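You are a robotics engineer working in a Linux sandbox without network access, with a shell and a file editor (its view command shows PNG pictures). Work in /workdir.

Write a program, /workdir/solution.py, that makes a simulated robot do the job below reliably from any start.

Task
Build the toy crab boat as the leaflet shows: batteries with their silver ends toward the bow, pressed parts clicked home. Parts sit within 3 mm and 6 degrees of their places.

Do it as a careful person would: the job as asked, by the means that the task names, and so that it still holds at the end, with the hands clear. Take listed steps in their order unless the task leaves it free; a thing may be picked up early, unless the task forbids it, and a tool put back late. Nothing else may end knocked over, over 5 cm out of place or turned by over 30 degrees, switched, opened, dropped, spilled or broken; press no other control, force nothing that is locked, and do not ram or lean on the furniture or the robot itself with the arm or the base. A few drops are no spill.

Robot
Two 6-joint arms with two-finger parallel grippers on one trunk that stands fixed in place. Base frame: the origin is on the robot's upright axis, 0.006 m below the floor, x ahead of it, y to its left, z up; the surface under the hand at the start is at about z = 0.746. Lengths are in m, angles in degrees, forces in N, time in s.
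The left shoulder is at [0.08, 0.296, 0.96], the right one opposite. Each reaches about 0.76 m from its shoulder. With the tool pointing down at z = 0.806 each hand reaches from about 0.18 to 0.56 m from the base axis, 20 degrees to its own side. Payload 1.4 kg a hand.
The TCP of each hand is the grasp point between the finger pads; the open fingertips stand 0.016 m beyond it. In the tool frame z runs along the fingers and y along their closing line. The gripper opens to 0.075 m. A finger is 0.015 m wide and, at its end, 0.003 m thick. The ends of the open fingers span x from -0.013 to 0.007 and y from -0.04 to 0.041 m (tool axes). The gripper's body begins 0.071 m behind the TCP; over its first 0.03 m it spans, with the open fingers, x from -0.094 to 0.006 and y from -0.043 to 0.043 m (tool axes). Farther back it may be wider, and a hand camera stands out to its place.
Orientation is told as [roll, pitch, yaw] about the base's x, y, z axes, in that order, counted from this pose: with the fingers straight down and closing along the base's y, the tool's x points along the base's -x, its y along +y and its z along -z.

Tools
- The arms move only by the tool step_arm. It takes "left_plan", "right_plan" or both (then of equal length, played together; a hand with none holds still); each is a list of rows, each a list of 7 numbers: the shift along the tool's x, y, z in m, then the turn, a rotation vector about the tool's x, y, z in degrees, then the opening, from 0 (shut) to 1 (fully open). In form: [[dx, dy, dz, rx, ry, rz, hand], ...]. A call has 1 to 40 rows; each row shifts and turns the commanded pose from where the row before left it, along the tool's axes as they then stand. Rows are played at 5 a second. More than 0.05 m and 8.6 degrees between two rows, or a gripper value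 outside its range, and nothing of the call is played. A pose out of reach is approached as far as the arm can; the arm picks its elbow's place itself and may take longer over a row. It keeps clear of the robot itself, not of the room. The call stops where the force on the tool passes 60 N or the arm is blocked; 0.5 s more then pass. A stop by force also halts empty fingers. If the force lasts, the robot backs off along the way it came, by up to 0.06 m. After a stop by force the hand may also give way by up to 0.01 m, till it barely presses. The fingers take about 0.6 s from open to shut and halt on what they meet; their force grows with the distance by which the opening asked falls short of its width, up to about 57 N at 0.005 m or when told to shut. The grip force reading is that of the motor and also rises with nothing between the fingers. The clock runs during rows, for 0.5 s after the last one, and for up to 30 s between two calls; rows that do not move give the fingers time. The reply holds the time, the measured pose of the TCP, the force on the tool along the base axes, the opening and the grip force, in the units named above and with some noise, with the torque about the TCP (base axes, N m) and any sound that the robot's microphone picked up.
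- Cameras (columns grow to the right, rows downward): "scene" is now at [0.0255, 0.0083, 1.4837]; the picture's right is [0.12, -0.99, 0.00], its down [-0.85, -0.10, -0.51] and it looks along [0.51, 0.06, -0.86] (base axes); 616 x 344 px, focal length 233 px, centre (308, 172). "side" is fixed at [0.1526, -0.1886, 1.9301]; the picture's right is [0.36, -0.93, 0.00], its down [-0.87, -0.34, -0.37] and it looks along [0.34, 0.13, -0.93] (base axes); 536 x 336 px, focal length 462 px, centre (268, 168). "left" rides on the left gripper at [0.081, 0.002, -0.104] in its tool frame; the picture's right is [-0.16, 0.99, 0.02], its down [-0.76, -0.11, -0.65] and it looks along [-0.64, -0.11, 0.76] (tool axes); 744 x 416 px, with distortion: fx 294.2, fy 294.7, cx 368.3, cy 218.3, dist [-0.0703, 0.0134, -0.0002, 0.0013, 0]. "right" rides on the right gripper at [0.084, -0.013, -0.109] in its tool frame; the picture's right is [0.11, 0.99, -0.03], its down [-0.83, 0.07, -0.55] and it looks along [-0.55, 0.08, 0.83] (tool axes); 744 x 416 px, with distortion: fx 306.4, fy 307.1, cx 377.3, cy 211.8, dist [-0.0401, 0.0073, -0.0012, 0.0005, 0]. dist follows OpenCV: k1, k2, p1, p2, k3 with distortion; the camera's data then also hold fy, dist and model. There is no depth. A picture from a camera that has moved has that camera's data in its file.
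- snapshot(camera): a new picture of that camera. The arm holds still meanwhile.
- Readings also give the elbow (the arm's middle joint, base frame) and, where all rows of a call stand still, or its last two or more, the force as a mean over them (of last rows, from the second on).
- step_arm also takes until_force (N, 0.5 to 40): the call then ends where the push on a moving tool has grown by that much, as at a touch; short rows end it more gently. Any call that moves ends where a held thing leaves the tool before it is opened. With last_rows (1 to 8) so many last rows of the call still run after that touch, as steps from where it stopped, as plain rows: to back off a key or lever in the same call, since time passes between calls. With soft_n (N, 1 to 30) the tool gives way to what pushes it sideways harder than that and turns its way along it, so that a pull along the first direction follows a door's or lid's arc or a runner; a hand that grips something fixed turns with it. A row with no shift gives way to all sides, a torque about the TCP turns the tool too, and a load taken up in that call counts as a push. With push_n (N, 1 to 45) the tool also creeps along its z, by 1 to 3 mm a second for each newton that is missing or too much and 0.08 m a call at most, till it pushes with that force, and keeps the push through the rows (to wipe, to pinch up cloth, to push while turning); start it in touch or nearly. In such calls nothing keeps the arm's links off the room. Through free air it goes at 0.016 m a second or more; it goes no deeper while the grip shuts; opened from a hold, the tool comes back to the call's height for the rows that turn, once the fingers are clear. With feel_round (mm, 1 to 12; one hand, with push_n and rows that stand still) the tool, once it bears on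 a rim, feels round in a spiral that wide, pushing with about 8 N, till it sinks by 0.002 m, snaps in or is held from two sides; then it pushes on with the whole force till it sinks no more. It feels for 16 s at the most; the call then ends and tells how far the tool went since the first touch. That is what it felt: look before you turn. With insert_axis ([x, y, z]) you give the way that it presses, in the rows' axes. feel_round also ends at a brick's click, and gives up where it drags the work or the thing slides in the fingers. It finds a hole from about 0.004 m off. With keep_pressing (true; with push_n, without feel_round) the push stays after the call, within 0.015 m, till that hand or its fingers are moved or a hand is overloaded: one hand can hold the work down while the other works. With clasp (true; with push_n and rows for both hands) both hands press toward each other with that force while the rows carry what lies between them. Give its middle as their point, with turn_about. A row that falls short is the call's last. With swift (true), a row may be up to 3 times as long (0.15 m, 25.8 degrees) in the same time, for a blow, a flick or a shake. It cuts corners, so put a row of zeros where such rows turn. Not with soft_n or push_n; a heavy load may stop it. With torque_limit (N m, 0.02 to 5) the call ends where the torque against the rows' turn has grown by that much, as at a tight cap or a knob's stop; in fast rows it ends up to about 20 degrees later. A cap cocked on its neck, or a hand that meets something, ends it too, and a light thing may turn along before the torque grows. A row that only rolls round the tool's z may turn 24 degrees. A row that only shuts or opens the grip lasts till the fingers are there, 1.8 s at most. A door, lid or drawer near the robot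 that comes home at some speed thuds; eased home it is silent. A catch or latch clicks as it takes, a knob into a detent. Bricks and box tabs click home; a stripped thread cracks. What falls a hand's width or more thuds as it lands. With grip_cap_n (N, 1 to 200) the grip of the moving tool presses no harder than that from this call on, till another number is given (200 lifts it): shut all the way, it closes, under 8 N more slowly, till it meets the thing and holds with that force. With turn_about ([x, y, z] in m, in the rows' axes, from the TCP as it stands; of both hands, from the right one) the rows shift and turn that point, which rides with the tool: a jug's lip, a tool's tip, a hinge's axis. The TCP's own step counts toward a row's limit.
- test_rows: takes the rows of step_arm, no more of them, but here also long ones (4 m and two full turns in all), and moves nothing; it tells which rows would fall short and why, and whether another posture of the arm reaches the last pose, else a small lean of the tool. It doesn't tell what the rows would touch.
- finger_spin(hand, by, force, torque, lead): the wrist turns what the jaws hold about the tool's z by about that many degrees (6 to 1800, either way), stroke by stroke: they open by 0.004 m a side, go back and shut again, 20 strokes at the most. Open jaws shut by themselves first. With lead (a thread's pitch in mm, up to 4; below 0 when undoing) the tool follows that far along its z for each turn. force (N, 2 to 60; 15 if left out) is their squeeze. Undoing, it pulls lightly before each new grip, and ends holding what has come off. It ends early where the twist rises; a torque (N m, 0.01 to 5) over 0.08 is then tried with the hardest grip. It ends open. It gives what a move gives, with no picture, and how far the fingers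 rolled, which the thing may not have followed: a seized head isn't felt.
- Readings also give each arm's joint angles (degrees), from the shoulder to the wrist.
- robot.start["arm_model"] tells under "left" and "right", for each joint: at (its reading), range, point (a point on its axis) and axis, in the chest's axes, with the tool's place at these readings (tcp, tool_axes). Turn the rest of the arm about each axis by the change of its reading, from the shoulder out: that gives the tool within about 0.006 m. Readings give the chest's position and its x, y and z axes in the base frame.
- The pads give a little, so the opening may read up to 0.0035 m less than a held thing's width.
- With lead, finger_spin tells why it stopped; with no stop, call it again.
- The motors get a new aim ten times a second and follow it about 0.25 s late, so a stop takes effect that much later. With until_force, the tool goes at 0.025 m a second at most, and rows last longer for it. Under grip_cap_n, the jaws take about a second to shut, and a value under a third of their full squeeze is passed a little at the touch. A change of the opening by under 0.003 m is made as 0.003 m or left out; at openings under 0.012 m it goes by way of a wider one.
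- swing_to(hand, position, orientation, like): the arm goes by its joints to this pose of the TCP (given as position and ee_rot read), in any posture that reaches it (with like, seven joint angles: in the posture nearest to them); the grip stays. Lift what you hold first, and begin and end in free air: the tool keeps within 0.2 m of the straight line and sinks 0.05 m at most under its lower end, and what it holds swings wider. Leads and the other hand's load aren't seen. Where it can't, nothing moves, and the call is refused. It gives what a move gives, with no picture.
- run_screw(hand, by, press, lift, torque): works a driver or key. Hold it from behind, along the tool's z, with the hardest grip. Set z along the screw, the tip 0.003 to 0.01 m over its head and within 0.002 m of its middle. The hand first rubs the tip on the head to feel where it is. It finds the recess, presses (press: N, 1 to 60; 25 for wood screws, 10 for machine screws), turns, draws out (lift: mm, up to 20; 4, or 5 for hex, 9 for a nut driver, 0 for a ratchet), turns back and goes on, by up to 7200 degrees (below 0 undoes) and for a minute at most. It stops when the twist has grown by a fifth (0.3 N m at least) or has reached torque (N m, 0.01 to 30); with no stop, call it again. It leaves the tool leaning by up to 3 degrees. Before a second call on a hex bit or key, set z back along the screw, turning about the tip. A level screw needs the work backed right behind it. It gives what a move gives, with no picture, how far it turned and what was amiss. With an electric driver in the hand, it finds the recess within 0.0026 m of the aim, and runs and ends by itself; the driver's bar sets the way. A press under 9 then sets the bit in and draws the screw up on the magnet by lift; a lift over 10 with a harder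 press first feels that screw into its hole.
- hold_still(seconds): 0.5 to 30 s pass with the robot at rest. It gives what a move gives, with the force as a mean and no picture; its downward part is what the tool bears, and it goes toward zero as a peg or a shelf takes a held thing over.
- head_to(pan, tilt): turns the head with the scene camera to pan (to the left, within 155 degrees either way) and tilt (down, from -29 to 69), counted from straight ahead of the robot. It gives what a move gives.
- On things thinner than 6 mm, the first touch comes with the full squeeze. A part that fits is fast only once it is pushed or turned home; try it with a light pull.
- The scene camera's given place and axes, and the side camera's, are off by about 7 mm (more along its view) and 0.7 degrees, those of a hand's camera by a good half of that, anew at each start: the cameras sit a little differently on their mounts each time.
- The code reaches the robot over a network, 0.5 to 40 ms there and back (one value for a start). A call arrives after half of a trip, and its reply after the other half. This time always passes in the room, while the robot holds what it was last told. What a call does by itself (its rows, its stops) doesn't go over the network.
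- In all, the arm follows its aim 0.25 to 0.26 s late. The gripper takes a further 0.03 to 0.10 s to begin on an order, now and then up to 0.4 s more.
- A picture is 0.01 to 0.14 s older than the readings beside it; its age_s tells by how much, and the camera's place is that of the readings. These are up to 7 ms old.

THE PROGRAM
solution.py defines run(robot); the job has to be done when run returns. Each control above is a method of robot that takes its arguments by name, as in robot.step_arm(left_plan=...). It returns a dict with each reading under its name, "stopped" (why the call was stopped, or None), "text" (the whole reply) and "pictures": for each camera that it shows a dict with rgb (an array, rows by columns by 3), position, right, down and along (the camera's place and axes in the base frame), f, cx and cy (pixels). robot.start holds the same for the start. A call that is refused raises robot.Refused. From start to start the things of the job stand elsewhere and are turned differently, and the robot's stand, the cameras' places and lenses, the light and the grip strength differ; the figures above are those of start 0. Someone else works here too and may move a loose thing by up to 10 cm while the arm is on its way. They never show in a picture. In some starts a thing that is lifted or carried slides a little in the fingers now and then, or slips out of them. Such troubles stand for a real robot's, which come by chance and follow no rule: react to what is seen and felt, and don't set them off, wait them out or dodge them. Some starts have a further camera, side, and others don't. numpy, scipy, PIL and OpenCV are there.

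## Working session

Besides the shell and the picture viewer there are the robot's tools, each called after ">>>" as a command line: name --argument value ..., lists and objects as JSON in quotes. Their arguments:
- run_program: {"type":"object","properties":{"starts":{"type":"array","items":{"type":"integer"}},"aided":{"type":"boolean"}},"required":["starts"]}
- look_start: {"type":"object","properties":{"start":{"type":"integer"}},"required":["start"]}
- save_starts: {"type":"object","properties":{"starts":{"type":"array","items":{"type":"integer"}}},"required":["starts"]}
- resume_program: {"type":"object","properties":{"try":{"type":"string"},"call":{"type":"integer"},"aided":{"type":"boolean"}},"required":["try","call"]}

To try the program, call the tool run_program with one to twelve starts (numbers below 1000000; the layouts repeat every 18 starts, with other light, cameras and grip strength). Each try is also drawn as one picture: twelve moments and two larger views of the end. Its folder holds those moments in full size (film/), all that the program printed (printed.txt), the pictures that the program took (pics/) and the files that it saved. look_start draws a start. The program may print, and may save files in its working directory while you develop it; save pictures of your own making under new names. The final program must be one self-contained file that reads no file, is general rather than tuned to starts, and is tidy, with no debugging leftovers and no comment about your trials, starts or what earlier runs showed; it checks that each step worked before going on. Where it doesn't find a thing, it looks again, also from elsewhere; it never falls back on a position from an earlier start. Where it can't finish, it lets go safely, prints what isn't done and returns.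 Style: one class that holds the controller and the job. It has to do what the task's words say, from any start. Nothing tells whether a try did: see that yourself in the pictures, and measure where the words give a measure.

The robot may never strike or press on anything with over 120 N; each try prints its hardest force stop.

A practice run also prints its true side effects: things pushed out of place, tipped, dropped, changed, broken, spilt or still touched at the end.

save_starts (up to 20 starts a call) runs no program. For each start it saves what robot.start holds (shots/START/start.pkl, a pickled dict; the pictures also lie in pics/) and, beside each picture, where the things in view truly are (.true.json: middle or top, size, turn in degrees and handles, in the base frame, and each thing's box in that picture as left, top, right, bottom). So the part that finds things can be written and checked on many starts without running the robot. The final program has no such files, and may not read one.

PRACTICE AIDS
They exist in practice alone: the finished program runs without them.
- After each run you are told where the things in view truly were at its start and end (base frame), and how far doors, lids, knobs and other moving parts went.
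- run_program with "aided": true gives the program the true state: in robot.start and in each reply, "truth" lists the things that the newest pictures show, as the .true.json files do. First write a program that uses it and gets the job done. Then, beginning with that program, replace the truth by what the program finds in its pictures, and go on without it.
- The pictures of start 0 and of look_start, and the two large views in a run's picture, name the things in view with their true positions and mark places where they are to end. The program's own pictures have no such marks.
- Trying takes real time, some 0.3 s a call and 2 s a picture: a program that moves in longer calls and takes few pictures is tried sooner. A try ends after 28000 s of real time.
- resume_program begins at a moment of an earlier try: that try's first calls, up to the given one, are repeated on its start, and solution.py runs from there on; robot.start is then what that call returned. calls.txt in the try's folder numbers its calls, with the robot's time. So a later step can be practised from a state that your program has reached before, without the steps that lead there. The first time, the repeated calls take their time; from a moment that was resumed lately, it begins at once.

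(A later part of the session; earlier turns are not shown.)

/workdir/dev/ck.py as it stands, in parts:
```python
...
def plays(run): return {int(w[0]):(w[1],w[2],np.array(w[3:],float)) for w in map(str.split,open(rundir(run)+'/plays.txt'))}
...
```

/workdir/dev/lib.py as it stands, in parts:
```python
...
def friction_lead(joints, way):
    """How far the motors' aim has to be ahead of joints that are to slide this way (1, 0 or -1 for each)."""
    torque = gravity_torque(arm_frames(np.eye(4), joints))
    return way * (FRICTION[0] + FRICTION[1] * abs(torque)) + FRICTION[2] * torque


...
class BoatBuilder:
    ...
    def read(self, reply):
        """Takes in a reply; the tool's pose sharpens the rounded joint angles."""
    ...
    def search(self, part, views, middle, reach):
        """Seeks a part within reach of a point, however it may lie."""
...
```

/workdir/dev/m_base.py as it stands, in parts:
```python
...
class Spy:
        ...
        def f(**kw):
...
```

```bash
cd /workdir; for s in 52 56 53; do echo "## $s"; grep -E "EXP|rub |===== |inserted|pressed|NOWATCH|  *pick " runs/047_start$s/log.txt | sed -E 's/^ *[0-9]+ +[0-9]+ +[0-9]+ +//; s/ +/ /g; s/\[ /[/g; s/EXP //' | awk '/===== hatch$/{p=1} /===== wheelhouse$/{p=0} /===== red light$/{p=1} p' | cut -c1-170 | head -100; done
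```

```text
## 52
===== hatch
pick hatch [400.7 -564.3 0.4] up[0. -0. 1.] hd-42 right c11 w12 op28 tilt 21>20 to[500.9 -42.5 77. ]
hatch 0 hover reck [2.5 0.8 4.1]
hatch 0 touch reck [1.9 0.6 0.1] seen [1.7 0.7 0.3] 0.47
rub -1.2:-1.1/-0.4 -1.6:-1.4/-0.5 -2.0:-1.6/-0.5 -2.4:-1.7/-0.6 -2.8:-1.9/-0.7 -3.2:-2.3/-0.8 +3.2:1.1/-0.5 +3.6:1.2/-0.7
hatch 0 rubbed reck [0.8 0.6 -1.1] seen [0.9 0.3 -0.6] 0.48
hatch 1 hover reck [1.6 1.7 5.3]
hatch 1 touch reck [-0.5 0.8 -1.1] seen [-0.6 1.1 -0.6] 0.48
rub -1.2:-1.8/-0.3 -1.6:-2.0/-0.4 +1.6:-0.4/-0.2 +2.0:-0.4/-0.1 +2.4:-0.3/-0.1 +2.8:-0.1/-0.1 +3.2:0.3/-0.1 +3.6:0.3/-0.1
hatch 1 rubbed reck [0. -0.8 -1.6] seen [-0.3 0.1 -1.2] 0.50
hatch 2 hover reck [1.7 -0. 5.7]
hatch 2 touch reck [1.7 -0.5 -0.5] seen [0.8 -0.4 -0.5] 0.50
rub +1.2:1.7/-3.8
hatch 2 rubbed reck [0. 1.3 -5.1] seen [-0.3 0.6 -5. ] 0.58
hatch 3 hover reck [1.9 -1.9 5.8]
hatch 3 touch reck [0.6 -1. -0.7] seen [0.3 -1.2 -0.9] 0.51
rub +1.2:2.0/-4.2
hatch 3 rubbed reck [0.2 0.2 -4.9] seen [-0.1 0.2 -5.1] 0.61
hatch 4 hover reck [1.2 -0.1 3.9]
hatch 4 touch reck [-0.4 -0.2 -5. ] seen [-0.4 0.1 -5.1] 0.59
hatch 5 hover reck [0.8 1.4 3.3]
hatch 5 touch reck [-0.5 1.8 -0.8] seen [-0.6 1.7 -0.5] 0.49
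rub -1.2:-3.1/-4.1
hatch 5 rubbed reck [-0.4 -1.2 -5. ] seen [-0.5 0.1 -5.1] 0.59
hatch 6 hover reck [1.8 0.2 4.6]
hatch 6 touch reck [-0.2 1.7 -0.9] seen [-1.1 -0.3 -1.2] 0.55
rub -1.2:-2.0/-0.1 -1.6:-2.2/-0.2 +1.6:-0.2/-3.9
hatch 6 rubbed reck [0.4 0.2 -4.9] seen [-0.1 0.5 -5. ] 0.59
hatch 7 hover reck [0.9 -1.8 3.8]
hatch 7 touch reck [-0.1 -0.7 -0.7] seen [-0. -0.8 -0.7] 0.49
rub +1.2:1.5/-4.7
hatch 7 rubbed reck [-0.1 -0. -5.3] seen [0. 0.4 -5.1] 0.56
inserted False [-0.7 -0.7 6. 0.3 -0.3 1. ] entry 5.8
inserted False [-1.4 -0.8 6.7 0.3 -0.1 -0.3] entry 5.8
inserted False [1.6 0.2 4.7 0.6 -0.7 0.9] entry 5.8
inserted False [-0. -1.7 5.2 0.4 -0.5 -0.9] entry 5.8
inserted False [-0.1 0.3 5.8 0.7 -0.3 -0.4] entry 5.8
pressed False [3] op 11.8
inserted False [-0. -0.3 4.4 0.4 -1.2 -1. ] entry 5.8
inserted False [-1.4 -0.8 4.9 0.1 -1. -0.2] entry 5.8
inserted False [1.4 0.4 4.4 0.5 -1.7 -0.3] entry 5.8
inserted False [-0.4 -1.7 5.1 0.2 -1.3 -0.9] entry 5.8
inserted True [-1.6 0.4 0.4 1.3 -1. -1.3] entry 5.8
===== hatch True
===== red light
pick red light [517.6 -568.4 6.8] up[-0.1 1. -0. ] hd113 right c18 w13 op29 tilt 24>23 to[321.4 -298.6 6.8]
pick red light [319.9 -299.1 6.8] up[-0.1 1. -0. ] hd168 right c25 w13 op29 tilt 32>60 to[533.9 -163.2 121.6]
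red light 0 hover reck [1.4 0.2 5.9]
red light 0 touch reck [1.2 0.2 -0.6] seen [0.3 0.5 -0.8] 0.50
rub -1.2:0.1/0.2 -1.6:-0.1/0.2 -2.0:-0.4/0.1 -2.4:-0.6/-0.2 -2.8:-1.4/-0.1 -3.2:-1.9/-0.1 -3.6:-2.5/-0.3 +3.6:2.8/-0.1
red light 0 rubbed reck [1. 0.9 -0.8] seen [0.4 0.5 -0.8] 0.49
red light 1 hover reck [0.9 1.9 3.4]
red light 1 touch reck [0.7 1.2 -0.8] seen [0.9 0.4 -0. ] 0.46
rub -1.2:-0.2/0.0 -1.6:-0.6/0.0 -2.0:-1.1/-0.2 -2.4:-2.6/-0.2 +2.4:0.7/-0.1 +2.8:1.5/-0.2 +3.2:1.7/-0.2 +3.6:1.8/-0.2
red light 1 rubbed reck [0.8 1.1 -1.2] seen [0.9 0.5 -0.4] 0.44
red light 2 hover reck [0.7 1.5 5.3]
red light 2 touch reck [-0.3 0.6 -0.3] seen [0.2 0.4 -0.2] 0.47
rub -1.2:0.3/-0.0 -1.6:-0.6/0.1 -2.0:-1.0/0.1 -2.4:-1.4/0.1 -2.8:-2.5/-0.4 +2.8:2.5/-0.2
red light 2 rubbed reck [-0.2 1.2 -0.5] seen [0.2 0.4 -0.6] 0.48
red light 3 hover reck [1.3 -1.6 5.5]
red light 3 touch reck [1.3 -1.5 -0.6] seen [-0.1 0.4 -0.9] 0.48
rub +1.2:1.9/0.0 +1.6:2.2/0.1 -1.6:0.8/-0.2 -2.0:0.1/-0.4 -2.4:-0.1/-0.4 -2.8:-0.5/-0.3 -3.2:-1.6/-0.3 -3.6:-2.1/-0.3
red light 3 rubbed reck [1.2 -2.3 -0.8] seen [0.2 0.2 -1.2] 0.42
red light 4 hover reck [1. 0.3 6. ]
red light 4 touch reck [-0. 0.3 -0.2] seen [-0.1 0.5 -0.1] 0.45
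rub -1.2:0.7/-0.3 -1.6:0.6/-0.3 -2.0:-0.3/-0.2 -2.4:-0.9/-0.1 -2.8:-1.1/-0.1 -3.2:-1.4/-0.1 -3.6:-2.1/-0.1 +3.6:3.2/-0.1
red light 4 rubbed reck [0.2 0.9 -0.5] seen [-0.1 0.4 -0.4] 0.45
red light 5 hover reck [0.8 1.4 4.1]
red light 5 touch reck [0.5 -0.5 -0.3] seen [0. 0.4 -0.1] 0.56
rub +1.2:2.5/-0.1 -1.2:1.1/-0.4 -1.6:1.1/-0.4 -2.0:0.8/-0.5 -2.4:0.1/-0.2 -2.8:-0.7/-0.3 -3.2:-1.2/-0.5 -3.6:-1.7/-0.5
red light 5 rubbed reck [1.4 -0.9 -0.8] seen [0.1 0.3 -0.6] 0.52
red light 6 hover reck [1.4 0.1 4.6]
red light 6 touch reck [0.4 0.5 -1. ] seen [0. 0.4 -0.3] 0.53
rub -1.2:0.3/-0.3 -1.6:0.2/-0.3 -2.0:-0.3/-0.4 -2.4:-0.7/-0.5 -2.8:-1.0/-0.5 -3.2:-1.4/-0.4 -3.6:-1.8/-0.5 +3.6:3.6/-0.4
red light 6 rubbed reck [1.2 0.3 -1.4] seen [0.1 0.4 -0.9] 0.50
red light 7 hover reck [1.1 -1.8 5.8]
red light 7 touch reck [1.5 -2.5 0.9] seen [0.6 -2.2 0.6] 0.48
rub +1.2:1.5/-0.1 +1.6:2.3/-0.1 -1.6:0.7/0.1 -2.0:-1.9/0.1 -2.4:-4.5/0.3
red light 7 rubbed reck [2.5 -6.2 1.1] seen [2. -5.4 1.1] 0.52
inserted False [0. 0.3 7.2 1.1 -0.1 0.5] entry 8.5
inserted False [0. -1.2 7.3 0.8 -0.3 0.2] entry 8.5
inserted False [1.4 -1.2 8.4 0.7 -0.6 0.7] entry 8.5
inserted False [-0. -0.8 7.4 0.6 0.1 0.6] entry 8.5
inserted False [0.6 0.6 7.7 0.8 -0.3 0.7] entry 8.5
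inserted False [-0.2 -1.4 7.7 -0.1 0.1 0.5] entry 8.5
inserted False [-0.5 -2.1 8.3 -0.3 -0.1 0.2] entry 8.5
inserted False [0.6 0.7 7.5 0.4 -0.4 0.4] entry 8.5
inserted False [0.6 -2.7 8.2 -0.4 -0.3 0.4] entry 8.5
inserted False [-0.5 -0.7 7.3 0.1 -0.1 0.3] entry 8.5
inserted False [-0.9 -0.7 8.1 0.2 0.6 -0.5] entry 8.5
inserted False [-0.6 -2.3 8.1 -0.2 0.8 -0.3] entry 8.5
inserted False [1.5 -4.8 7.8 -1. 0.2 0.2] entry 8.5
inserted False [0.3 -3.5 8.2 -0.6 0.1 -0.3] entry 8.5
inserted False [0.1 0.3 8.2 -0.6 0.6 0.1] entry 8.5
inserted False [0.8 -0.8 7.5 -0.1 -0.1 0.2] entry 8.5
inserted False [-0.9 -2.5 8.8 -0.6 0.1 -0.1] entry 8.5
inserted False [0.4 -0. 7.7 0.1 -0.1 0.4] entry 8.5
inserted False [1.6 -3.7 8.7 -1. -0. 0.9] entry 8.5
inserted False [-0.7 1. 8.5 -1.3 0.3 0.1] entry 8.5
===== red light True
## 56
===== hatch
pick hatch [240.2 454. 0.6] up[-0. 0. 1.] hd2 left c11 w12 op28 tilt 11>10 to[544.2 123.4 78.1]
hatch 0 hover reck [-1.3 0.2 2.7]
hatch 0 touch reck [-2.8 -0.1 -0.5] seen [-2.7 -0. 0.9] 0.57
rub +1.2:0.7/-1.1 +1.6:0.9/-0.9 +2.0:1.2/-1.3 +2.4:1.4/-1.1 +2.8:1.8/-1.1 +3.2:2.1/-1.1 -3.2:-3.0/-0.9
hatch 0 rubbed reck [-1.6 -1.3 -2.3] seen [-1.1 -0.1 -0.8] 0.61
hatch 1 hover reck [1.3 1.6 4.8]
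hatch 1 touch reck [-0.2 2. -0. ] seen [0.3 2.1 0.6] 0.61
rub -1.2:-1.5/0.1 -1.6:-2.9/-1.1 +1.6:-1.1/-1.5 +2.0:-1.0/-1.4 +2.4:-0.6/-1.4 +2.8:-0.4/-1.6 +3.2:-0.3/-1.5 +3.6:2.3/-1.6
hatch 1 rubbed reck [-0.2 2.2 -0.8] seen [-0.1 1. -0.6] 0.59
hatch 2 hover reck [1.3 -0.4 3.4]
hatch 2 touch reck [0.5 0.8 -1. ] seen [0.5 0.8 -0.2] 0.61
rub -1.2:-1.1/0.3 -1.6:-2.1/-4.4
hatch 2 rubbed reck [-0.3 0.4 -5.7] seen [-0.5 -0. -4.7] 0.61
hatch 3 hover reck [1.9 -1.9 4.9]
hatch 3 touch reck [0.4 -2.3 0.8] seen [0.8 -2.4 1.2] 0.56
rub +1.2:0.6/-0.7 +1.6:0.7/-0.8 +2.0:0.9/-0.7 +2.4:1.0/-0.6 +2.8:2.0/-0.7 +3.2:3.1/-1.7 -3.2:-3.4/-0.8
hatch 3 rubbed reck [0.2 -4.8 -0.2] seen [0.9 -5. 0.6] 0.51
hatch 4 hover reck [1.8 2. 6.5]
hatch 4 touch reck [1.1 1.5 0. ] seen [1.7 2. 1.3] 0.54
rub -1.2:-0.8/-0.3 -1.6:-0.3/-0.2 -2.0:-0.3/0.3 -2.4:-1.1/0.4 -2.8:-2.8/-0.4 +2.8:1.1/-0.6 +3.2:0.1/-0.6 +3.6:0.8/-0.7
hatch 4 rubbed reck [2.4 -0. -0.2] seen [2.3 0.9 1. ] 0.50
hatch 5 hover reck [4.5 1.4 0.4]
hatch 5 touch reck [8.9 3.7 -0.2] seen [8.2 2.7 0.8] 0.52
rub -1.2:-0.7/0.1 -1.6:-2.1/-0.3 +1.6:1.3/-0.1 +2.0:0.4/-0.5 +2.4:1.3/-0.4 +2.8:0.7/-0.4 +3.2:-0.5/-1.0 +3.6:1.7/-0.9
hatch 5 rubbed reck [11.6 3. -0.9] seen [9.9 3.7 0.9] 0.51
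hatch 6 hover reck [9.8 0.8 1.6]
hatch 6 touch reck [18. 1.6 0.9] seen [14.9 1.4 0.9] 0.45
rub -1.2:-0.0/-0.3 -1.6:-0.7/-0.3 -2.0:-2.6/-1.0 +2.0:2.3/-0.5
hatch 6 rubbed reck [16.8 1.5 0. ] seen [14.7 1.2 0.9] 0.45
hatch 7 hover reck [5.8 -0.2 2.9]
hatch 7 touch reck [9.1 1.1 0.3] seen [8.7 2. 0.8] 0.41
rub -1.2:-1.1/0.0 -1.6:-1.4/-0.0 -2.0:-3.4/-0.6 +2.0:-0.0/-0.6 +2.4:-0.6/-1.0 +2.8:3.5/-0.3
hatch 7 rubbed reck [12.7 1.2 -0.1] seen [11.5 3.5 0.9] 0.43
inserted False [-4.4 -11.1 5.9 1.5 0.7 -0.4] entry 5.9
inserted False [-1.2 -4.1 9.1 1.3 -0.2 -0.7] entry 5.9
inserted False [-1.1 -0.2 4.9 1.7 -0.1 0.1] entry 5.9
inserted False [-0.4 -3.5 4.5 1. 0. 0.1] entry 5.9
pressed False [3] op 12.2
inserted True [-1.6 1.8 3.8 1.5 1.1 -0.3] entry 5.9
pick hatch [546.2 123. 82.5] up[0. -0.2 1. ] hd105 left c12 w12 op28 tilt 26>20 to[543.5 122. 78.4]
hatch 0 hover reck [0.7 -0. 3.7]
hatch 0 touch reck [-0.2 0. -2.1] seen [-0.2 0.4 -1.4] 0.57
rub -1.2:-0.5/-3.9
hatch 0 rubbed reck [-0.5 0.2 -6. ] seen [-0.2 -0. -5.2] 0.63
hatch 1 hover reck [1.8 1.5 5.7]
hatch 1 touch reck [0.2 0.7 -1.7] seen [0. 0.6 -1. ] 0.53
rub -1.2:-1.2/-4.0
hatch 1 rubbed reck [0. 0.5 -6.1] seen [-0.1 -0. -5.3] 0.60
hatch 2 hover reck [3.8 0.4 5.9]
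hatch 2 touch reck [3.5 0.4 -0.4] seen [3.7 -0.9 0.9] 0.46
rub -1.2:-0.6/0.1 -1.6:-0.7/-0.1 -2.0:-0.7/0.0 -2.4:-0.9/0.2 -2.8:-1.2/0.1 -3.2:-3.2/0.1 +3.2:0.8/-0.9 +3.6:1.3/-0.9
hatch 2 rubbed reck [2.9 0.4 -1.2] seen [3.7 -2.7 0.2] 0.54
hatch 3 hover reck [1.8 -1.3 5.2]
hatch 3 touch reck [0. -1.1 -1.5] seen [-0.2 -1.4 -0.8] 0.53
rub +1.2:0.9/-0.8 +1.6:2.5/-4.5
hatch 3 rubbed reck [-0.4 0. -6. ] seen [-0.3 0.2 -5.4] 0.63
hatch 4 hover reck [2.2 0. 5.4]
hatch 4 touch reck [0.6 0.6 -1.6] seen [1.2 -0.1 -0.9] 0.45
rub -1.2:-0.2/-0.0 -1.6:-0.5/0.1 -2.0:-0.5/0.1 -2.4:-0.6/-0.1 -2.8:-1.0/-0.1 -3.2:-1.1/-0.4 -3.6:-1.6/0.1 +3.6:3.8/-0.6
hatch 4 rubbed reck [0. 3.2 -5.6] seen [-0.5 0.3 -4.9] 0.69
hatch 5 hover reck [-1.4 1.4 0.1]
hatch 5 touch reck [-0.9 1.2 -1.5] seen [-1.3 0.4 -0.8] 0.55
rub -1.2:-1.5/-0.4 -1.6:-1.5/-0.5 -2.0:-1.8/-0.3 -2.4:-2.4/-0.4 +2.4:0.8/-1.8 +2.8:1.8/-2.1 +3.2:1.8/-2.1 +3.6:2.4/-4.7
hatch 5 rubbed reck [-0.5 2.8 -6.4] seen [-0. 0.9 -5.2] 0.66
hatch 6 hover reck [1.4 -0.4 4.6]
hatch 6 touch reck [-0.2 -0.2 -1.2] seen [-0.5 -1.3 -0.6] 0.49
rub +1.2:0.6/-1.2 +1.6:1.1/-4.4
hatch 6 rubbed reck [-0.4 0.4 -5.7] seen [-0.7 0.4 -5.1] 0.65
hatch 7 hover reck [0.4 -1.6 2.5]
hatch 7 touch reck [-0.2 -0.7 -3.8] seen [-0. -0.2 -3.3] 0.56
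inserted True [-0.9 0.4 -0.2 0.4 0.1 0.2] entry 5.9
===== hatch True
===== red light
pick red light [612.1 -257.9 7.1] up[-0.1 1. -0. ] hd-91 right c17 w13 op29 tilt 17>17 to[356.5 141.7 6.9]
pick red light [356.9 141.5 6.9] up[-0.1 1. -0. ] hd-21 left c23 w13 op29 tilt 37>55 to[592.3 7.7 124.1]
red light 0 hover reck [-0.5 -0.3 3.5]
red light 0 touch reck [-0.2 -1. -1.4] seen [0.1 0.1 -0.4] 0.42
rub +1.2:2.2/-0.3 -1.2:-0.0/-0.2 -1.6:-0.4/-0.2 -2.0:-1.8/0.0 -2.4:-2.2/0.0
red light 0 rubbed reck [0.3 -2. -1.4] seen [0.2 -0. -0.6] 0.41
red light 1 hover reck [2.7 1.7 4.7]
red light 1 touch reck [2.2 -0.6 -0.3] seen [2.6 1.6 0.2] 0.38
rub +1.2:1.6/-0.4 +1.6:1.8/-0.4 +2.0:1.8/-0.2 +2.4:2.7/-0.2 -2.4:-3.0/-0.0
red light 1 rubbed reck [3.1 -2.1 -0.4] seen [3.4 -1.6 0.2] 0.37
red light 2 hover reck [1.1 0.3 4.7]
red light 2 touch reck [0.7 1.1 -1.1] seen [0.2 -0.2 -0.3] 0.36
rub -1.2:-1.7/-0.2 -1.6:-1.8/-0.2 -2.0:-2.1/-0.4 +2.0:0.1/-0.4 +2.4:1.3/-0.3 +2.8:1.9/-0.3 +3.2:3.1/-0.2
red light 2 rubbed reck [1.7 2.2 -1.4] seen [0.2 -0. -0.7] 0.37
red light 3 hover reck [1.3 -1.3 3. ]
red light 3 touch reck [0.5 -1.1 -0.8] seen [1. -3.2 0.3] 0.30
rub +1.2:-0.5/-0.0 +1.6:-0.4/-0.0 +2.0:0.4/-0.0 +2.4:3.4/-0.2 -2.4:-1.9/-1.0 -2.8:-3.2/-0.8
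red light 3 rubbed reck [0.7 -1. -1.8] seen [0.5 -0.2 -0.8] 0.35
red light 4 hover reck [0.1 0.7 3.4]
red light 4 touch reck [-0.2 0.6 -0.9] seen [-0.3 1.7 0.2] 0.34
rub -1.2:-1.8/0.0 -1.6:-1.9/0.1 -2.0:-2.3/0.1 +2.0:1.2/0.0 +2.4:3.0/0.1
red light 4 rubbed reck [0.2 2.6 -0.6] seen [-0. 4.1 0.3] 0.36
red light 5 hover reck [0.9 1.4 5.2]
red light 5 touch reck [0.4 0.2 -1.3] seen [0.6 0.1 -0.5] 0.35
rub -1.2:-0.7/-0.1 -1.6:-1.3/0.1 -2.0:-1.7/0.1 -2.4:-2.7/0.2 +2.4:1.6/-0.2 +2.8:2.2/-0.2
red light 5 rubbed reck [1. 0.9 -1.3] seen [0.8 0.1 -0.8] 0.36
## 53
===== hatch
pick hatch [502.3 194.7 0.6] up[0. 0. 1.] hd35 left c13 w12 op28 tilt 35>35 to[559.3 -32. 78. ]
hatch 0 hover reck [0.6 -0.1 3.7]
hatch 0 touch reck [-0.5 0.3 -1.5] seen [-0.3 0.4 -1.1] 0.46
rub -1.2:-2.7/-4.3
hatch 0 rubbed reck [-0.3 -0.3 -5.9] seen [-0.3 0.2 -5.3] 0.55
hatch 1 hover reck [2.5 2. 6.6]
hatch 1 touch reck [-0.4 1.1 -5.8] seen [-0.2 0.2 -5.3] 0.55
hatch 2 hover reck [2.2 -0.1 6.9]
hatch 2 touch reck [0.3 -1. -2.1] seen [0.5 -0.4 -1.8] 0.44
rub +1.2:0.4/-3.9
hatch 2 rubbed reck [0.2 -0.5 -6. ] seen [-0.1 0.1 -5.2] 0.59
hatch 3 hover reck [1.2 -1.4 3.4]
hatch 3 touch reck [0.2 -1.5 -2.1] seen [0.5 -0.8 -1.2] 0.39
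rub +1.2:2.2/-4.3
hatch 3 rubbed reck [-0.5 -0.6 -6.6] seen [0.1 0.1 -5.2] 0.52
hatch 4 hover reck [0.9 -1. 3.8]
hatch 4 touch reck [-0.9 -1.3 -1.4] seen [-0.6 0.2 -1.1] 0.47
rub +1.2:0.8/-0.3 +1.6:0.9/-0.4 +2.0:1.3/-4.2
hatch 4 rubbed reck [-0.8 -0.7 -5.6] seen [-0.5 0.2 -5.2] 0.58
hatch 5 hover reck [2.1 1.6 6. ]
hatch 5 touch reck [0.3 1.6 -1.1] seen [0.3 0.8 -1. ] 0.43
rub -1.2:-1.5/-0.1 -1.6:-2.0/-4.2
hatch 5 rubbed reck [-0. 0. -5.2] seen [-0. -0.1 -5.2] 0.56
hatch 6 hover reck [1.3 0.2 5.3]
hatch 6 touch reck [-0.1 0.3 -6.4] seen [0. -0.1 -5.2] 0.57
hatch 7 hover reck [-0.6 -1.9 2.2]
hatch 7 touch reck [0.4 -2.4 -1.3] seen [0.1 -1.1 -1. ] 0.43
rub +1.2:2.6/-4.6
hatch 7 rubbed reck [0.4 0.3 -5.7] seen [-0. 0.1 -5.1] 0.55
pressed False [3] op 12.0
inserted True [0.2 -0.8 0.4 1.1 0.5 0.2] entry 5.9
===== hatch True
===== red light
pick red light [384. -317.6 6.9] up[-0.1 1. -0. ] hd41 right c24 w13 op29 tilt 31>60 to[576.7 -159.4 123.6]
red light 0 hover reck [2.8 0.1 7.3]
red light 0 touch reck [2. -0.5 -0.6] seen [2.5 -0.3 0.4] 0.51
rub +1.2:1.8/-0.1 +1.6:1.9/-0.1 +2.0:2.0/-0.1 +2.4:2.1/-0.1 -2.4:-6.7/-0.0
red light 0 rubbed reck [2.5 -6. -0.5] seen [2.6 -5.4 0.5] 0.52
red light 1 hover reck [0.9 1.5 5.4]
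red light 1 touch reck [-0.5 1.7 -2.3] seen [0.2 0. -1.2] 0.48
rub -1.2:-2.1/-0.2 +1.2:0.7/-0.1 +1.6:1.0/-0.1 +2.0:1.1/-0.2 +2.4:1.5/0.0 +2.8:1.9/-0.1 +3.2:2.2/-0.1
red light 1 rubbed reck [-0.4 3.3 -2.5] seen [0.2 0. -1.5] 0.42
red light 2 hover reck [0.4 0.1 3.5]
red light 2 touch reck [-0.2 1.6 -4.5] seen [0.2 0.3 -1.7] 0.45
red light 3 hover reck [1.3 -1.4 6. ]
red light 3 touch reck [0.3 -1.6 -3.3] seen [0.6 -0.1 -1.2] 0.48
rub +1.2:3.2/-0.0 -1.2:0.0/-0.2 -1.6:-0.4/-0.2 -2.0:-1.0/-0.1 -2.4:-1.9/0.1 -2.8:-3.1/-0.2
red light 3 rubbed reck [0.2 -3.4 -3.3] seen [0.4 -0.3 -1.4] 0.43
red light 4 hover reck [0.3 -0.6 3.3]
red light 4 touch reck [-0.7 1. -3.7] seen [-0.3 -0.3 -0.7] 0.41
red light 5 hover reck [0.3 1.6 2.9]
red light 5 touch reck [-0.2 2. -3.7] seen [-0.6 0.2 0.1] 0.43
red light 6 hover reck [0.6 0.3 2.8]
red light 6 touch reck [-0.3 0.4 -3. ] seen [-0.7 0. 1.4] 0.43
rub -1.2:-1.8/-0.5 -1.6:-3.3/-0.9 +1.6:0.8/-0.3 +2.0:1.1/-0.1 +2.4:1.2/-0.4 +2.8:1.7/-0.5 +3.2:2.3/-0.1
red light 6 rubbed reck [0.3 2.6 -3.3] seen [-0.6 0.3 0.8] 0.39
red light 7 hover reck [0.7 -1.2 4.8]
red light 7 touch reck [-1.4 -1.7 -3.3] seen [-5.3 -1.5 0.1] 0.43
rub +1.2:0.3/0.1 +1.6:1.7/-0.2 +2.0:2.2/-0.1 -2.0:-4.1/0.3
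red light 7 rubbed reck [-1.1 -4.2 -2.8] seen [-5.1 -1.8 0.3] 0.44
inserted True [2. -2.2 7. 0.2 -0. 0.3] entry 8.6
pressed True [18] op 13.2
===== red light True
===== stack
pick stack [299.7 -143. 0.1] up[0. 0. 1.] hd-100 right c10 w22 op38 tilt 20>21 to[552.5 -121.5 128. ]
stack 0 hover reck [2.4 0.5 2.9]
stack 0 touch reck [2.8 1.1 -0.6] seen [2.9 0.1 0.9] 0.53
rub -1.2:-2.6/0.1 +1.2:0.1/0.2 +1.6:0.2/0.4 +2.0:0.6/0.4 +2.4:0.8/0.2 +2.8:1.6/0.3 +3.2:2.0/0.4
stack 0 rubbed reck [3.1 1.9 -0.5] seen [3.2 0.9 0.8] 0.57
stack 1 hover reck [1.2 1.5 5.5]
stack 1 touch reck [-0.8 1.6 -0.3] seen [-1.2 0.8 0.6] 0.53
rub -1.2:-2.0/-0.2 -1.6:-2.0/-0.0 -2.0:-4.5/-11.8
stack 1 rubbed reck [-2. -1.1 -11.9] seen [-0.3 -0.6 -11.6] 0.44
stack 2 hover reck [0.5 -0.2 2.3]
stack 2 touch reck [1. 0.6 -0.5] seen [1.6 0.3 0.9] 0.54
rub -1.2:-2.0/-0.1 +1.2:0.1/0.3 +1.6:0.3/0.3 +2.0:0.8/0.5 +2.4:1.3/0.3 +2.8:1.8/0.3 +3.2:2.7/0.6
stack 2 rubbed reck [1.5 0.7 -0. ] seen [1.6 1.2 1. ] 0.53
stack 3 hover reck [1.3 -2.5 5.1]
stack 3 touch reck [1. -2.7 0. ] seen [1.4 -2.7 1.1] 0.51
rub +1.2:0.8/0.2 +1.6:0.9/0.1 +2.0:1.2/0.3 +2.4:1.6/0.4 +2.8:2.1/0.3 -2.8:-1.9/0.3 -3.2:-2.5/0.3
stack 3 rubbed reck [2.4 -3.4 0.4] seen [1.7 -2.7 1.1] 0.52
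stack 4 hover reck [0.7 0.2 2.7]
stack 4 touch reck [-1.4 -0.8 -8.4] seen [-0.6 -0.3 -7.7] 0.47
stack 5 hover reck [0.4 1.3 3.4]
stack 5 touch reck [1.8 1. -0.3] seen [1. 2.5 0.8] 0.54
rub -1.2:-0.5/-0.6 -1.6:-0.7/-0.6 -2.0:-1.1/-0.2 -2.4:-2.0/0.0 +2.4:0.8/-0.0 +2.8:1.2/0.1 +3.2:1.8/0.2 +3.6:2.2/0.3
stack 5 rubbed reck [2.6 1.7 0. ] seen [1.2 1.6 0.7] 0.53
stack 6 hover reck [0.6 -0.2 4.2]
stack 6 touch reck [-0.4 -1.5 -1.7] seen [1.2 -1.6 0.9] 0.49
rub +1.2:1.0/0.2 +1.6:1.1/0.2 +2.0:1.0/0.1 +2.4:1.3/0.2 +2.8:2.4/0.4 -2.8:-2.2/0.0
stack 6 rubbed reck [-0.2 -3.2 -1.4] seen [1.5 -1. 0.9] 0.50
stack 7 hover reck [2.9 -1.5 5.9]
stack 7 touch reck [6.6 -1.4 -0.6] seen [7.9 -1.1 1. ] 0.55
rub +1.2:1.6/0.4 +1.6:1.7/-0.2 +2.0:2.0/-0.2 -2.0:-0.3/0.4 -2.4:-0.8/0.4 -2.8:-1.1/0.1 -3.2:-2.8/0.1
stack 7 rubbed reck [7.3 -2.5 -0.4] seen [8. -2.1 1.1] 0.55
inserted False [0.3 0.9 11.3 0.5 -0.3 0. ] entry 12.5
inserted False [-1.4 0.2 12.6 0.2 0.5 -0.2] entry 12.5
inserted False [-0.9 -2.4 12.9 -0.7 0.8 -0.1] entry 12.5
pressed False [3] op 21.0
```

```bash
cd /workdir && cat src/10_arm.py | sed -n 1,111p | cut -c1-170; grep -E "EXP hatch . hover|EXP stack . hover" runs/047_start56/log.txt | awk '{printf "%s ", $1}'; echo; grep -E "EXP stack . hover" runs/047_start53/log.txt | awk '{printf "%s ", $1}'
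```

```text
# ---------------------------------------------------------------- the arms

SIDE = {"left": 1, "right": -1}
JOINT_AXES = np.array([Z, Y, Y, Y, X, Z])
JOINT_ZEROS = (0, 0, -90, -90, 0, 0)
LINKS = ((0, 0, 0), (20, 0, 0), (0, 0, 264), (245, 0, 60), (0, 0, -74), (0, 0, 0))
TOOL = pose(np.diag([-1.0, 1.0, -1.0]), (-44, 0, -166.3))
JOINT_LOW = np.array([-110, -60, 26, -86, -84, -116])
JOINT_HIGH = np.array([110, 115, 168, 86, 84, 116])
STIFFNESS = np.radians([80, 80, 80, 10, 10, 10])  # N m for a degree
MOST_LEAD = 240  # an arm that falls farther short of its aim is stopped as blocked
FRICTION = np.array([[.37, .47, .34, .64, .62, .58], [0, .098, .13, .5, .8, 0], [0, -.02, -.03, 0, -.3, 0]])


def arm_root(hand):
    return shift(60, 300 * SIDE[hand], 960)


def mirrored(hand, joints):
    """A posture of the left arm, for either arm."""
    s = SIDE[hand]
    return np.asarray(joints, float) * [s, 1, 1, 1, s, s]


def arm_frames(root, joints):
    """Poses of the six joints and, last, of the tool."""
    joints = np.asarray(joints, float)
    frame, frames = root, []
    for j in range(6):
        step = turn(JOINT_AXES[j], joints[..., j] + JOINT_ZEROS[j])
        step[..., :3, 3] = LINKS[j]
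        frame = frame @ step
        frames.append(frame)
    return np.stack(frames + [frame @ TOOL], -3)


def tool_pose(root, joints):
    return arm_frames(root, joints)[..., 6, :, :]


def joint_lines(frames):
    """A point on each joint's axis, and the axis."""
    return frames[..., :6, :3, 3], (frames[..., :6, :3, :3] @ JOINT_AXES[:, :, None])[..., 0]


def jacobian(frames, point):
    """Shift of a point and turn (radians) for a degree of each joint."""
    at, axes = joint_lines(frames)
    return np.radians(np.concatenate([np.cross(axes, point[..., None, :] - at), axes], -1)).swapaxes(-1, -2)


def gravity_torque(frames):
    """What the arm's own weight asks of each joint, in N m."""
    at, axes = joint_lines(frames)
    middles = [(at[..., j, :] + at[..., j + 1, :]) / 2 for j in (1, 2, 3, 4)]
    middles.append(carry(frames[..., 5, :, :], (0, 0, -70)))
    torque = np.zeros(at.shape[:-1])
    for link, (mass, middle) in enumerate(zip((1.4, 1.0, 0.45, 0.4, 0.6), middles), 1):
        torque += dot(np.cross(middle[..., None, :] - at, -0.0098 * mass * Z), axes) * (np.arange(6) <= link)
    return torque


def friction_lead(joints, way):
    """How far the motors' aim has to be ahead of joints that are to slide this way (1, 0 or -1 for each)."""
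    torque = gravity_torque(arm_frames(np.eye(4), joints))
    return way * (FRICTION[0] + FRICTION[1] * abs(torque)) + FRICTION[2] * torque


def solve_arm(root, tool):
    """The joint angles that give a tool pose; the elbow is straight where it is out of reach."""
    tool = inverse(root) @ tool
    x, z = tool[..., :3, 0], tool[..., :3, 2]
    wrist = tool[..., :3, 3] - 166.3 * z - 44 * x
    yaw = np.arctan2(wrist[..., 1], wrist[..., 0])
    c, s = np.cos(yaw), np.sin(yaw)
    pitch = np.arctan2(-z[..., 0] * c - z[..., 1] * s, -z[..., 2])
    roll = np.arcsin(np.clip(z[..., 1] * c - z[..., 0] * s, -1, 1))
    out = length(wrist[..., :2]) + 74 * np.sin(pitch) - 20
    up = wrist[..., 2] + 74 * np.cos(pitch)
    upper, fore = 264, np.hypot(245, 60)
    bend = np.arccos(np.clip((out ** 2 + up ** 2 - upper ** 2 - fore ** 2) / (2 * upper * fore), -1, 1))
    shoulder = np.arctan2(out, up) - np.arctan2(fore * np.sin(bend), upper + fore * np.cos(bend))
    elbow = bend + np.arctan2(60, 245)
    ahead = np.stack([np.cos(pitch) * c, np.cos(pitch) * s, -np.sin(pitch)], -1)
    spin = np.arctan2(dot(x, np.cross(z, ahead)), -dot(x, ahead))
    return np.degrees(np.stack([yaw, shoulder, elbow, pitch - shoulder - elbow + np.pi, roll, spin], -1))


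def joint_room(joints):
    """How far the tightest joint is from its limit."""
    return np.minimum(joints - JOINT_LOW, JOINT_HIGH - joints).min(-1)


def reach_doubt(joints):
    """How unsure the readings are of the reach of a nearly straight arm."""
    return 0.35 * np.maximum(47 - joints[..., 2], 0)


def elbow_jitter(joints):
    """How far off the elbow's motor is aimed, as the robot meets each new aim to half a millimetre only."""
    return 0.11 / np.sin(np.radians(max(joints[2] - 13.8, 10)) / 2)


def in_steps(postures, far, turned):
    """The way from the first posture through the others, in steps that shift and turn the tool by at most so much."""
    way = []
    for one, two in zip(postures, postures[1:]):
        tools = tool_pose(np.eye(4), np.linspace(one, two, 9))
        shifts, turns = apart(tools[:-1], tools[1:])
        way.append(np.linspace(one, two, int(8 * max(shifts.max() / far, turns.max() / turned)) + 2)[1:])
    return np.vstack(way)
197 233 268 294 337 378 411 448 607 632 659 689 717 750 782 809 1488 1501 1538 1574 1604 1625 1659 1684 
828 849 880 911 938 956 990 1024 
```

```bash
cd /workdir && cat > dev/t24.py <<'E'
import sys,numpy as np
from lib import *
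np.set_printoptions(precision=2,suppress=True,linewidth=200)
run,a,b,hand=sys.argv[1],int(sys.argv[2]),int(sys.argv[3]),sys.argv[4]
rows=[l.split() for l in open(f'/workdir/runs/{run}/plays.txt')]
rows=[(int(r[0]),r[1],np.array(r[3:],float)) for r in rows if a<=int(r[0])<=b and r[2]==hand]
print(rows[0][2][:6])
step=(b-a)//10
for lo in range(a,b,step):
    out=[]
    for j in range(6):
        e=[]
        for n,who,v in rows:
            if lo<=n<lo+step and who in('settle','glide'):
                d=v[12+j]-v[j]
                if abs(d)>.08: e.append((v[18:24]-v[12:18]-friction_lead(v[12:18],np.sign(d)))[j])
        out.append('%5.2f(%d)'%(np.mean(e),len(e)) if e else '    -   ')
    print(lo,*out)
E
cd dev; python3 t24.py 047_start56 $(grep -E "EXP hatch 0 hover" ../runs/047_start56/log.txt | head -1 | awk '{print $1-15, $1+260}') left;  python3 t24.py 047_start53 $(grep -E "EXP stack 0 hover" ../runs/047_start53/log.txt | head -1 | awk '{print $1-15, $1+230}') right
```

```text
[-11.92  58.29  44.77  73.09 -11.21  97.38]
182     -     0.04(10) -0.35(10) -0.18(8) -0.04(10)  0.07(10)
209  0.08(2)  0.59(10) -0.70(11) -0.04(12) -0.15(11) -0.01(10)
236     -     0.25(3)  1.03(4) -0.33(2) -0.16(4)  0.02(4)
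263  0.17(3)  0.11(9)  0.52(8) -0.77(5) -0.14(7) -0.00(11)
290 -0.06(1)  0.03(8) -0.50(8) -0.26(8) -0.13(6) -0.03(7)
317 -0.33(3) -0.04(15)  0.80(16) -0.60(16) -0.12(11) -0.02(12)
344 -0.18(6) -0.13(9) -0.10(13)  2.59(4)  0.10(11)  0.13(7)
371 -0.65(2)  0.66(9)  0.07(9)  3.81(4)  0.09(6) -0.28(4)
398 -0.63(2)  0.07(7)  0.37(13)  2.54(6)  0.16(10)  0.02(11)
425 -0.67(1)  0.29(15)  0.03(19)  3.32(4)  0.12(10) -0.04(6)
452     -        -        -        -        -        -   
[21.16 56.66 37.51 63.06 -1.1  -2.38]
813     -     0.34(11) -0.60(12)  0.17(10) -0.02(10) -0.01(7)
837     -    -0.19(2)  0.02(2) -0.10(2)     -        -   
861  0.36(2)  0.47(13) -1.90(14)  0.72(16)  0.05(10)  0.30(13)
885 -0.46(1) -0.20(5)  0.55(7) -0.18(7)  0.05(5) -0.10(4)
909 -0.06(2) -0.01(2)  0.21(4) -0.58(3)  0.23(2)  0.11(4)
933 -0.06(4)  0.28(11) -0.18(10)  0.11(12)  0.06(10)  0.02(9)
957  0.35(1) -0.11(4)  0.04(6)  0.30(3) -0.18(3) -0.33(4)
981     -     0.78(6) -1.05(8)  0.71(8) -0.01(7) -0.05(5)
1005  0.02(5)  0.18(14) -0.88(16)  0.56(15)  0.01(9)  0.03(9)
1029  0.11(3) -0.29(2)  0.19(6) -0.05(6) -0.03(5) -0.25(4)
1053 -0.02(2)  0.23(4)  0.14(5)  0.48(4)  0.06(5)  0.02(3)
```

```bash
cd /workdir && head -3 runs/047_start53/calls.txt; grep -m3 -B1 swing runs/047_start53/calls.txt | cut -c1-150; cat > dev/t25.py <<'E'
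import sys,glob,re,numpy as np
from lib import *
np.set_printoptions(precision=2,suppress=True,linewidth=200)
D=[];ST=[]
for run in sum([glob.glob(f'/workdir/runs/{p}_*') for p in sys.argv[1:]],[]):
    calls=[l.split() for l in open(run+'/calls.txt') if l.split() and l.split()[0].rstrip(':.').isdigit()]
    sw={int(c[0].rstrip(':.')) for c in calls if any('swing' in w for w in c)}
    age={'left':0,'right':0}
    for l in open(run+'/plays.txt'):
        r=l.split();n=int(r[0]);v=np.array(r[3:],float);age[r[2]]+=1
        d=v[12:18]-v[:6]
        if r[1] in('settle',):
            e=v[18:24]-v[12:18]-friction_lead(v[12:18],np.sign(d));e[abs(d)<.1]=np.nan
            D.append([age[r[2]],v[14],*e])
        if n+1 in sw: age[r[2]]=0
D=np.array(D)
for j3 in((0,42),(42,55),(55,80),(80,180)):
    print('J3',j3)
    for a in((0,3),(3,6),(6,12),(12,25),(25,50),(50,100),(100,999)):
        m=(D[:,0]>a[0])&(D[:,0]<=a[1])&(D[:,1]>j3[0])&(D[:,1]<=j3[1])
        if m.sum()>15: print(' ',a,m.sum(),1.48*np.nanmedian(abs(D[m,2:]),0),np.nanmean(D[m,2:],0)[1:4])
E
cd dev; python3 t25.py 041 043 045 047
```

```text
1 1.3 s swing_to
2 3.0 s step_arm
3 4.0 s swing_to
1 1.3 s swing_to
2 3.0 s step_arm
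3 4.0 s swing_to
--
71 133.8 s step_arm
72 134.5 s swing_to
J3 (0, 42)
  (0, 3) 80 [0.09 0.46 1.98 0.52 0.23 0.18] [ 0.73 -0.48 -0.07]
  (3, 6) 136 [0.2  0.96 1.93 0.58 0.19 0.13] [ 0.15  0.01 -0.09]
  (6, 12) 160 [0.2  0.99 1.93 0.78 0.17 0.2 ] [ 0.35  0.12 -0.05]
  (12, 25) 132 [0.04 1.15 1.85 0.74 0.26 0.2 ] [ 0.   -0.28 -0.07]
  (25, 50) 178 [0.61 0.85 2.09 1.03 0.25 0.23] [-0.19  0.02 -0.12]
  (50, 100) 239 [0.67 1.16 2.33 1.09 0.22 0.22] [ 0.22  0.3  -0.21]
  (100, 999) 513 [0.66 1.18 2.44 1.18 0.21 0.22] [ 0.24 -0.21  0.27]
J3 (42, 55)
  (0, 3) 234 [0.14 0.43 1.79 0.44 0.19 0.15] [ 0.11 -0.15 -0.03]
  (3, 6) 369 [0.19 0.4  1.76 0.55 0.24 0.17] [ 0.08 -0.07 -0.01]
  (6, 12) 495 [0.2  0.49 1.76 0.68 0.2  0.15] [ 0.15 -0.05  0.04]
  (12, 25) 385 [0.49 0.55 1.73 0.55 0.25 0.17] [-0.06 -0.26 -0.02]
  (25, 50) 367 [0.7  0.7  1.8  0.68 0.25 0.19] [ 0.09 -0.38  0.05]
  (50, 100) 312 [0.63 0.65 1.81 0.75 0.2  0.22] [-0.14 -0.38  0.03]
  (100, 999) 400 [1.22 1.19 2.12 1.17 0.26 0.2 ] [ 0.94 -0.59  0.01]
J3 (55, 80)
  (0, 3) 156 [0.17 0.32 1.59 0.33 0.21 0.14] [ 0.2   0.15 -0.1 ]
  (3, 6) 221 [0.1  0.54 1.52 0.54 0.15 0.17] [ 0.24  0.07 -0.22]
  (6, 12) 265 [0.38 0.71 1.71 0.47 0.25 0.17] [ 0.24  0.08 -0.28]
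  (12, 25) 200 [1.45 1.38 2.   0.65 0.4  0.19] [ 1.05  0.92 -0.42]
  (25, 50) 235 [1.86 0.91 2.12 0.98 0.25 0.22] [ 1.06  0.9  -0.17]
  (50, 100) 440 [0.89 1.57 2.23 1.18 0.29 0.23] [1.19 0.68 0.05]
  (100, 999) 786 [0.71 1.15 2.24 0.93 0.32 0.2 ] [ 0.95 -0.36  0.31]
J3 (80, 180)
  (0, 3) 162 [0.15 0.35 0.44 0.34 0.21 0.14] [ 0.09  0.04 -0.13]
  (3, 6) 220 [0.31 0.55 0.56 0.47 0.19 0.14] [ 0.49  0.18 -0.03]
  (6, 12) 234 [1.06 1.9  0.76 1.01 0.33 0.17] [1.44 0.39 0.19]
  (12, 25) 49 [0.66 0.14 0.14 0.44 0.21 0.12] [-0.09 -0.21 -0.16]
  (25, 50) 60 [0.63 0.38 0.69 0.6  0.29 0.18] [-0.18 -0.32 -0.3 ]
  (50, 100) 85 [0.64 0.23 0.54 0.81 0.26 0.23] [-0.3   0.36 -0.27]
  (100, 999) 137 [0.9  0.19 0.37 0.38 0.44 0.23] [-0.05 -0.13 -0.17]
```

```bash
cd /workdir/dev && python3 - <<'E'
s=open('t25.py').read()
s=s.replace("e[abs(d)<.1]=np.nan","w=np.sign(v[18:24]-v[:6]-friction_lead(v[:6],0));c=w*(v[18:24]-v[:6]-friction_lead(v[:6],w))>-.05;e=v[18:24]-v[12:18]-friction_lead(v[12:18],w);e[~c]=np.nan;u=d.copy();u[c]=np.nan")
s=s.replace("*e])","*e,*u])").replace("1.48*np.nanmedian(abs(D[m,2:]),0),np.nanmean(D[m,2:],0)[1:4])","1.48*np.nanmedian(abs(D[m,2:7]),0),np.nanmean(D[m,2:8],0)[1:4],'idle',np.nanstd(D[m,8:13],0))")
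open('t25.py','w').write(s)
E
python3 t25.py 041 043 045 047 2>/dev/null
```

```text
J3 (0, 42)
  (0, 3) 80 [0.12 0.31  nan 0.44 0.21] [ 0.02   nan -0.01] idle [0.03 0.13 0.34 0.24 0.07]
  (3, 6) 136 [0.2  0.63  nan 0.5  0.19] [0.11  nan 0.  ] idle [0.03 0.15 0.38 0.28 0.09]
  (6, 12) 160 [0.23 0.7   nan 0.57 0.18] [0.16  nan 0.06] idle [0.03 0.13 0.4  0.25 0.05]
  (12, 25) 132 [0.04 0.35  nan 0.48 0.23] [-0.     nan -0.18] idle [0.03 0.1  0.28 0.18 0.07]
  (25, 50) 178 [0.29 0.63  nan 0.56 0.25] [0.32  nan 0.03] idle [0.04 0.15 0.6  0.32 0.08]
  (50, 100) 239 [0.24 0.81  nan 0.64 0.22] [ 0.19   nan -0.15] idle [0.08 0.26 1.03 0.35 0.14]
  (100, 999) 513 [0.3  0.64  nan 1.04 0.17] [0.15  nan 0.76] idle [0.07 0.29 1.17 0.38 0.09]
J3 (42, 55)
  (0, 3) 234 [0.26 0.43 0.73 0.38 0.19] [-0.01  0.24 -0.04] idle [0.03 0.08 0.27 0.19 0.05]
  (3, 6) 369 [0.26 0.49 0.5  0.46 0.22] [ 0.13  0.13 -0.01] idle [0.03 0.07 0.18 0.19 0.07]
  (6, 12) 495 [0.31 0.49 0.77 0.47 0.2 ] [0.16 0.49 0.1 ] idle [0.03 0.07 0.19 0.22 0.08]
  (12, 25) 385 [0.14 0.47 0.24 0.41 0.24] [ 0.06 -0.16 -0.05] idle [0.03 0.09 0.23 0.15 0.09]
  (25, 50) 367 [0.21 0.56  nan 0.46 0.21] [ 0.09   nan -0.07] idle [0.04 0.09 0.24 0.16 0.1 ]
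  (50, 100) 312 [0.14 0.54  nan 0.57 0.2 ] [-0.09   nan  0.04] idle [0.04 0.09 0.24 0.17 0.11]
  (100, 999) 400 [2.23 0.88 2.24 0.86 0.28] [ 0.94  1.51 -0.2 ] idle [0.06 0.22 0.46 0.28 0.08]
J3 (55, 80)
  (0, 3) 156 [0.17 0.31 0.18 0.33 0.21] [ 0.12  0.08 -0.18] idle [0.06 0.08 0.2  0.14 0.07]
  (3, 6) 221 [0.33 0.62 0.66 0.58 0.2 ] [ 0.17  0.3  -0.22] idle [0.03 0.05 0.21 0.14 0.07]
  (6, 12) 265 [0.29 1.13 0.42 0.54 0.24] [ 0.7   0.45 -0.23] idle [0.04 0.05 0.14 0.11 0.08]
  (12, 25) 200 [2.01 1.55 0.99 0.53 0.38] [ 0.93  0.87 -0.14] idle [0.06 0.16 0.3  0.2  0.09]
  (25, 50) 235 [2.12 1.69 0.79 2.76 0.44] [1.06 0.81 0.3 ] idle [0.07 0.35 0.34 0.31 0.06]
  (50, 100) 440 [2.13 1.79 1.17 2.07 0.41] [1.19 0.86 0.42] idle [0.06 0.36 0.29 0.33 0.2 ]
  (100, 999) 786 [1.99 0.86 1.34 0.71 0.37] [0.7  0.16 0.23] idle [0.06 0.22 0.26 0.26 0.12]
J3 (80, 180)
  (0, 3) 162 [0.23 0.4  0.34 0.44 0.21] [ 0.04  0.04 -0.29] idle [0.04 0.03 0.06 0.08 0.08]
  (3, 6) 220 [0.43 0.97 0.72 0.96 0.21] [ 0.38  0.3  -0.32] idle [0.04 0.04 0.04 0.11 0.06]
  (6, 12) 234 [0.97 1.62 0.72 1.7  0.35] [ 0.82  0.41 -0.25] idle [0.05 0.05 0.05 0.27 0.12]
  (12, 25) 49 [0.4  0.14 0.14 0.5  0.21] [-0.09  0.26  0.03] idle [0.03 0.03 0.05 0.05 0.07]
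  (25, 50) 60 [ nan 0.38 0.51 0.53 0.25] [-0.18 -0.08 -0.36] idle [0.04 0.03 0.04 0.07 0.05]
  (50, 100) 85 [ nan 0.22 0.72 0.51 0.2 ] [-0.13  0.42 -0.46] idle [0.06 0.03 0.03 0.09 0.05]
  (100, 999) 137 [ nan 0.19 0.32 0.38 0.33] [-0.13  0.01 -0.12] idle [0.05 0.03 0.03 0.09 0.11]
```

```bash
cd /workdir/dev && cat > t26.py <<'E'
import sys,glob,re,numpy as np,collections
from lib import *
np.set_printoptions(precision=1,suppress=True,linewidth=200)
for run in sum([glob.glob(f'/workdir/runs/{p}_*') for p in sys.argv[1:]],[]):
    picks=[(int(l.split()[0]),' '.join(l.split()[3:6])) for l in open(run+'/log.txt') if re.search(r' (pick |picked|RAKE|tamp|swivel)',l)]
    C=collections.defaultdict(list)
    for l in open(run+'/plays.txt'):
        r=l.split();n=int(r[0]);v=np.array(r[3:],float)
        if r[1]=='settle':
            e=v[18:24]-v[12:18]-friction_lead(v[12:18],0);f=friction_lead(v[12:18],1)-friction_lead(v[12:18],0);x=np.sign(e)*np.maximum(abs(e)-f,0)
            if abs(x[0])>.7: C[([p for p in picks if p[0]<n] or [0])[-1]].append(np.r_[n,x])
    for k,x in C.items():
        if len(x)>3: print(run[-11:],k,len(x),int(x[0][0]),np.median(x,0)[1:])
E
python3 t26.py 041 043 045 047 | head -40
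```

```text
041_start41 (420, 'pick battery [710.2') 5 435 [-1.1  1.5  0.   0.   0.   0.3]
041_start28 (1504, 'picked True op') 121 1514 [ 1.5  3.   0.  -2.2 -2.6 -1.5]
045_start63 (529, 'pick rudder [400.3') 5 538 [-0.9  0.   0.   1.3  1.4  0. ]
047_start52 (658, 'pick red light') 5 669 [-0.9  0.   0.  -1.3  0.   0. ]
```

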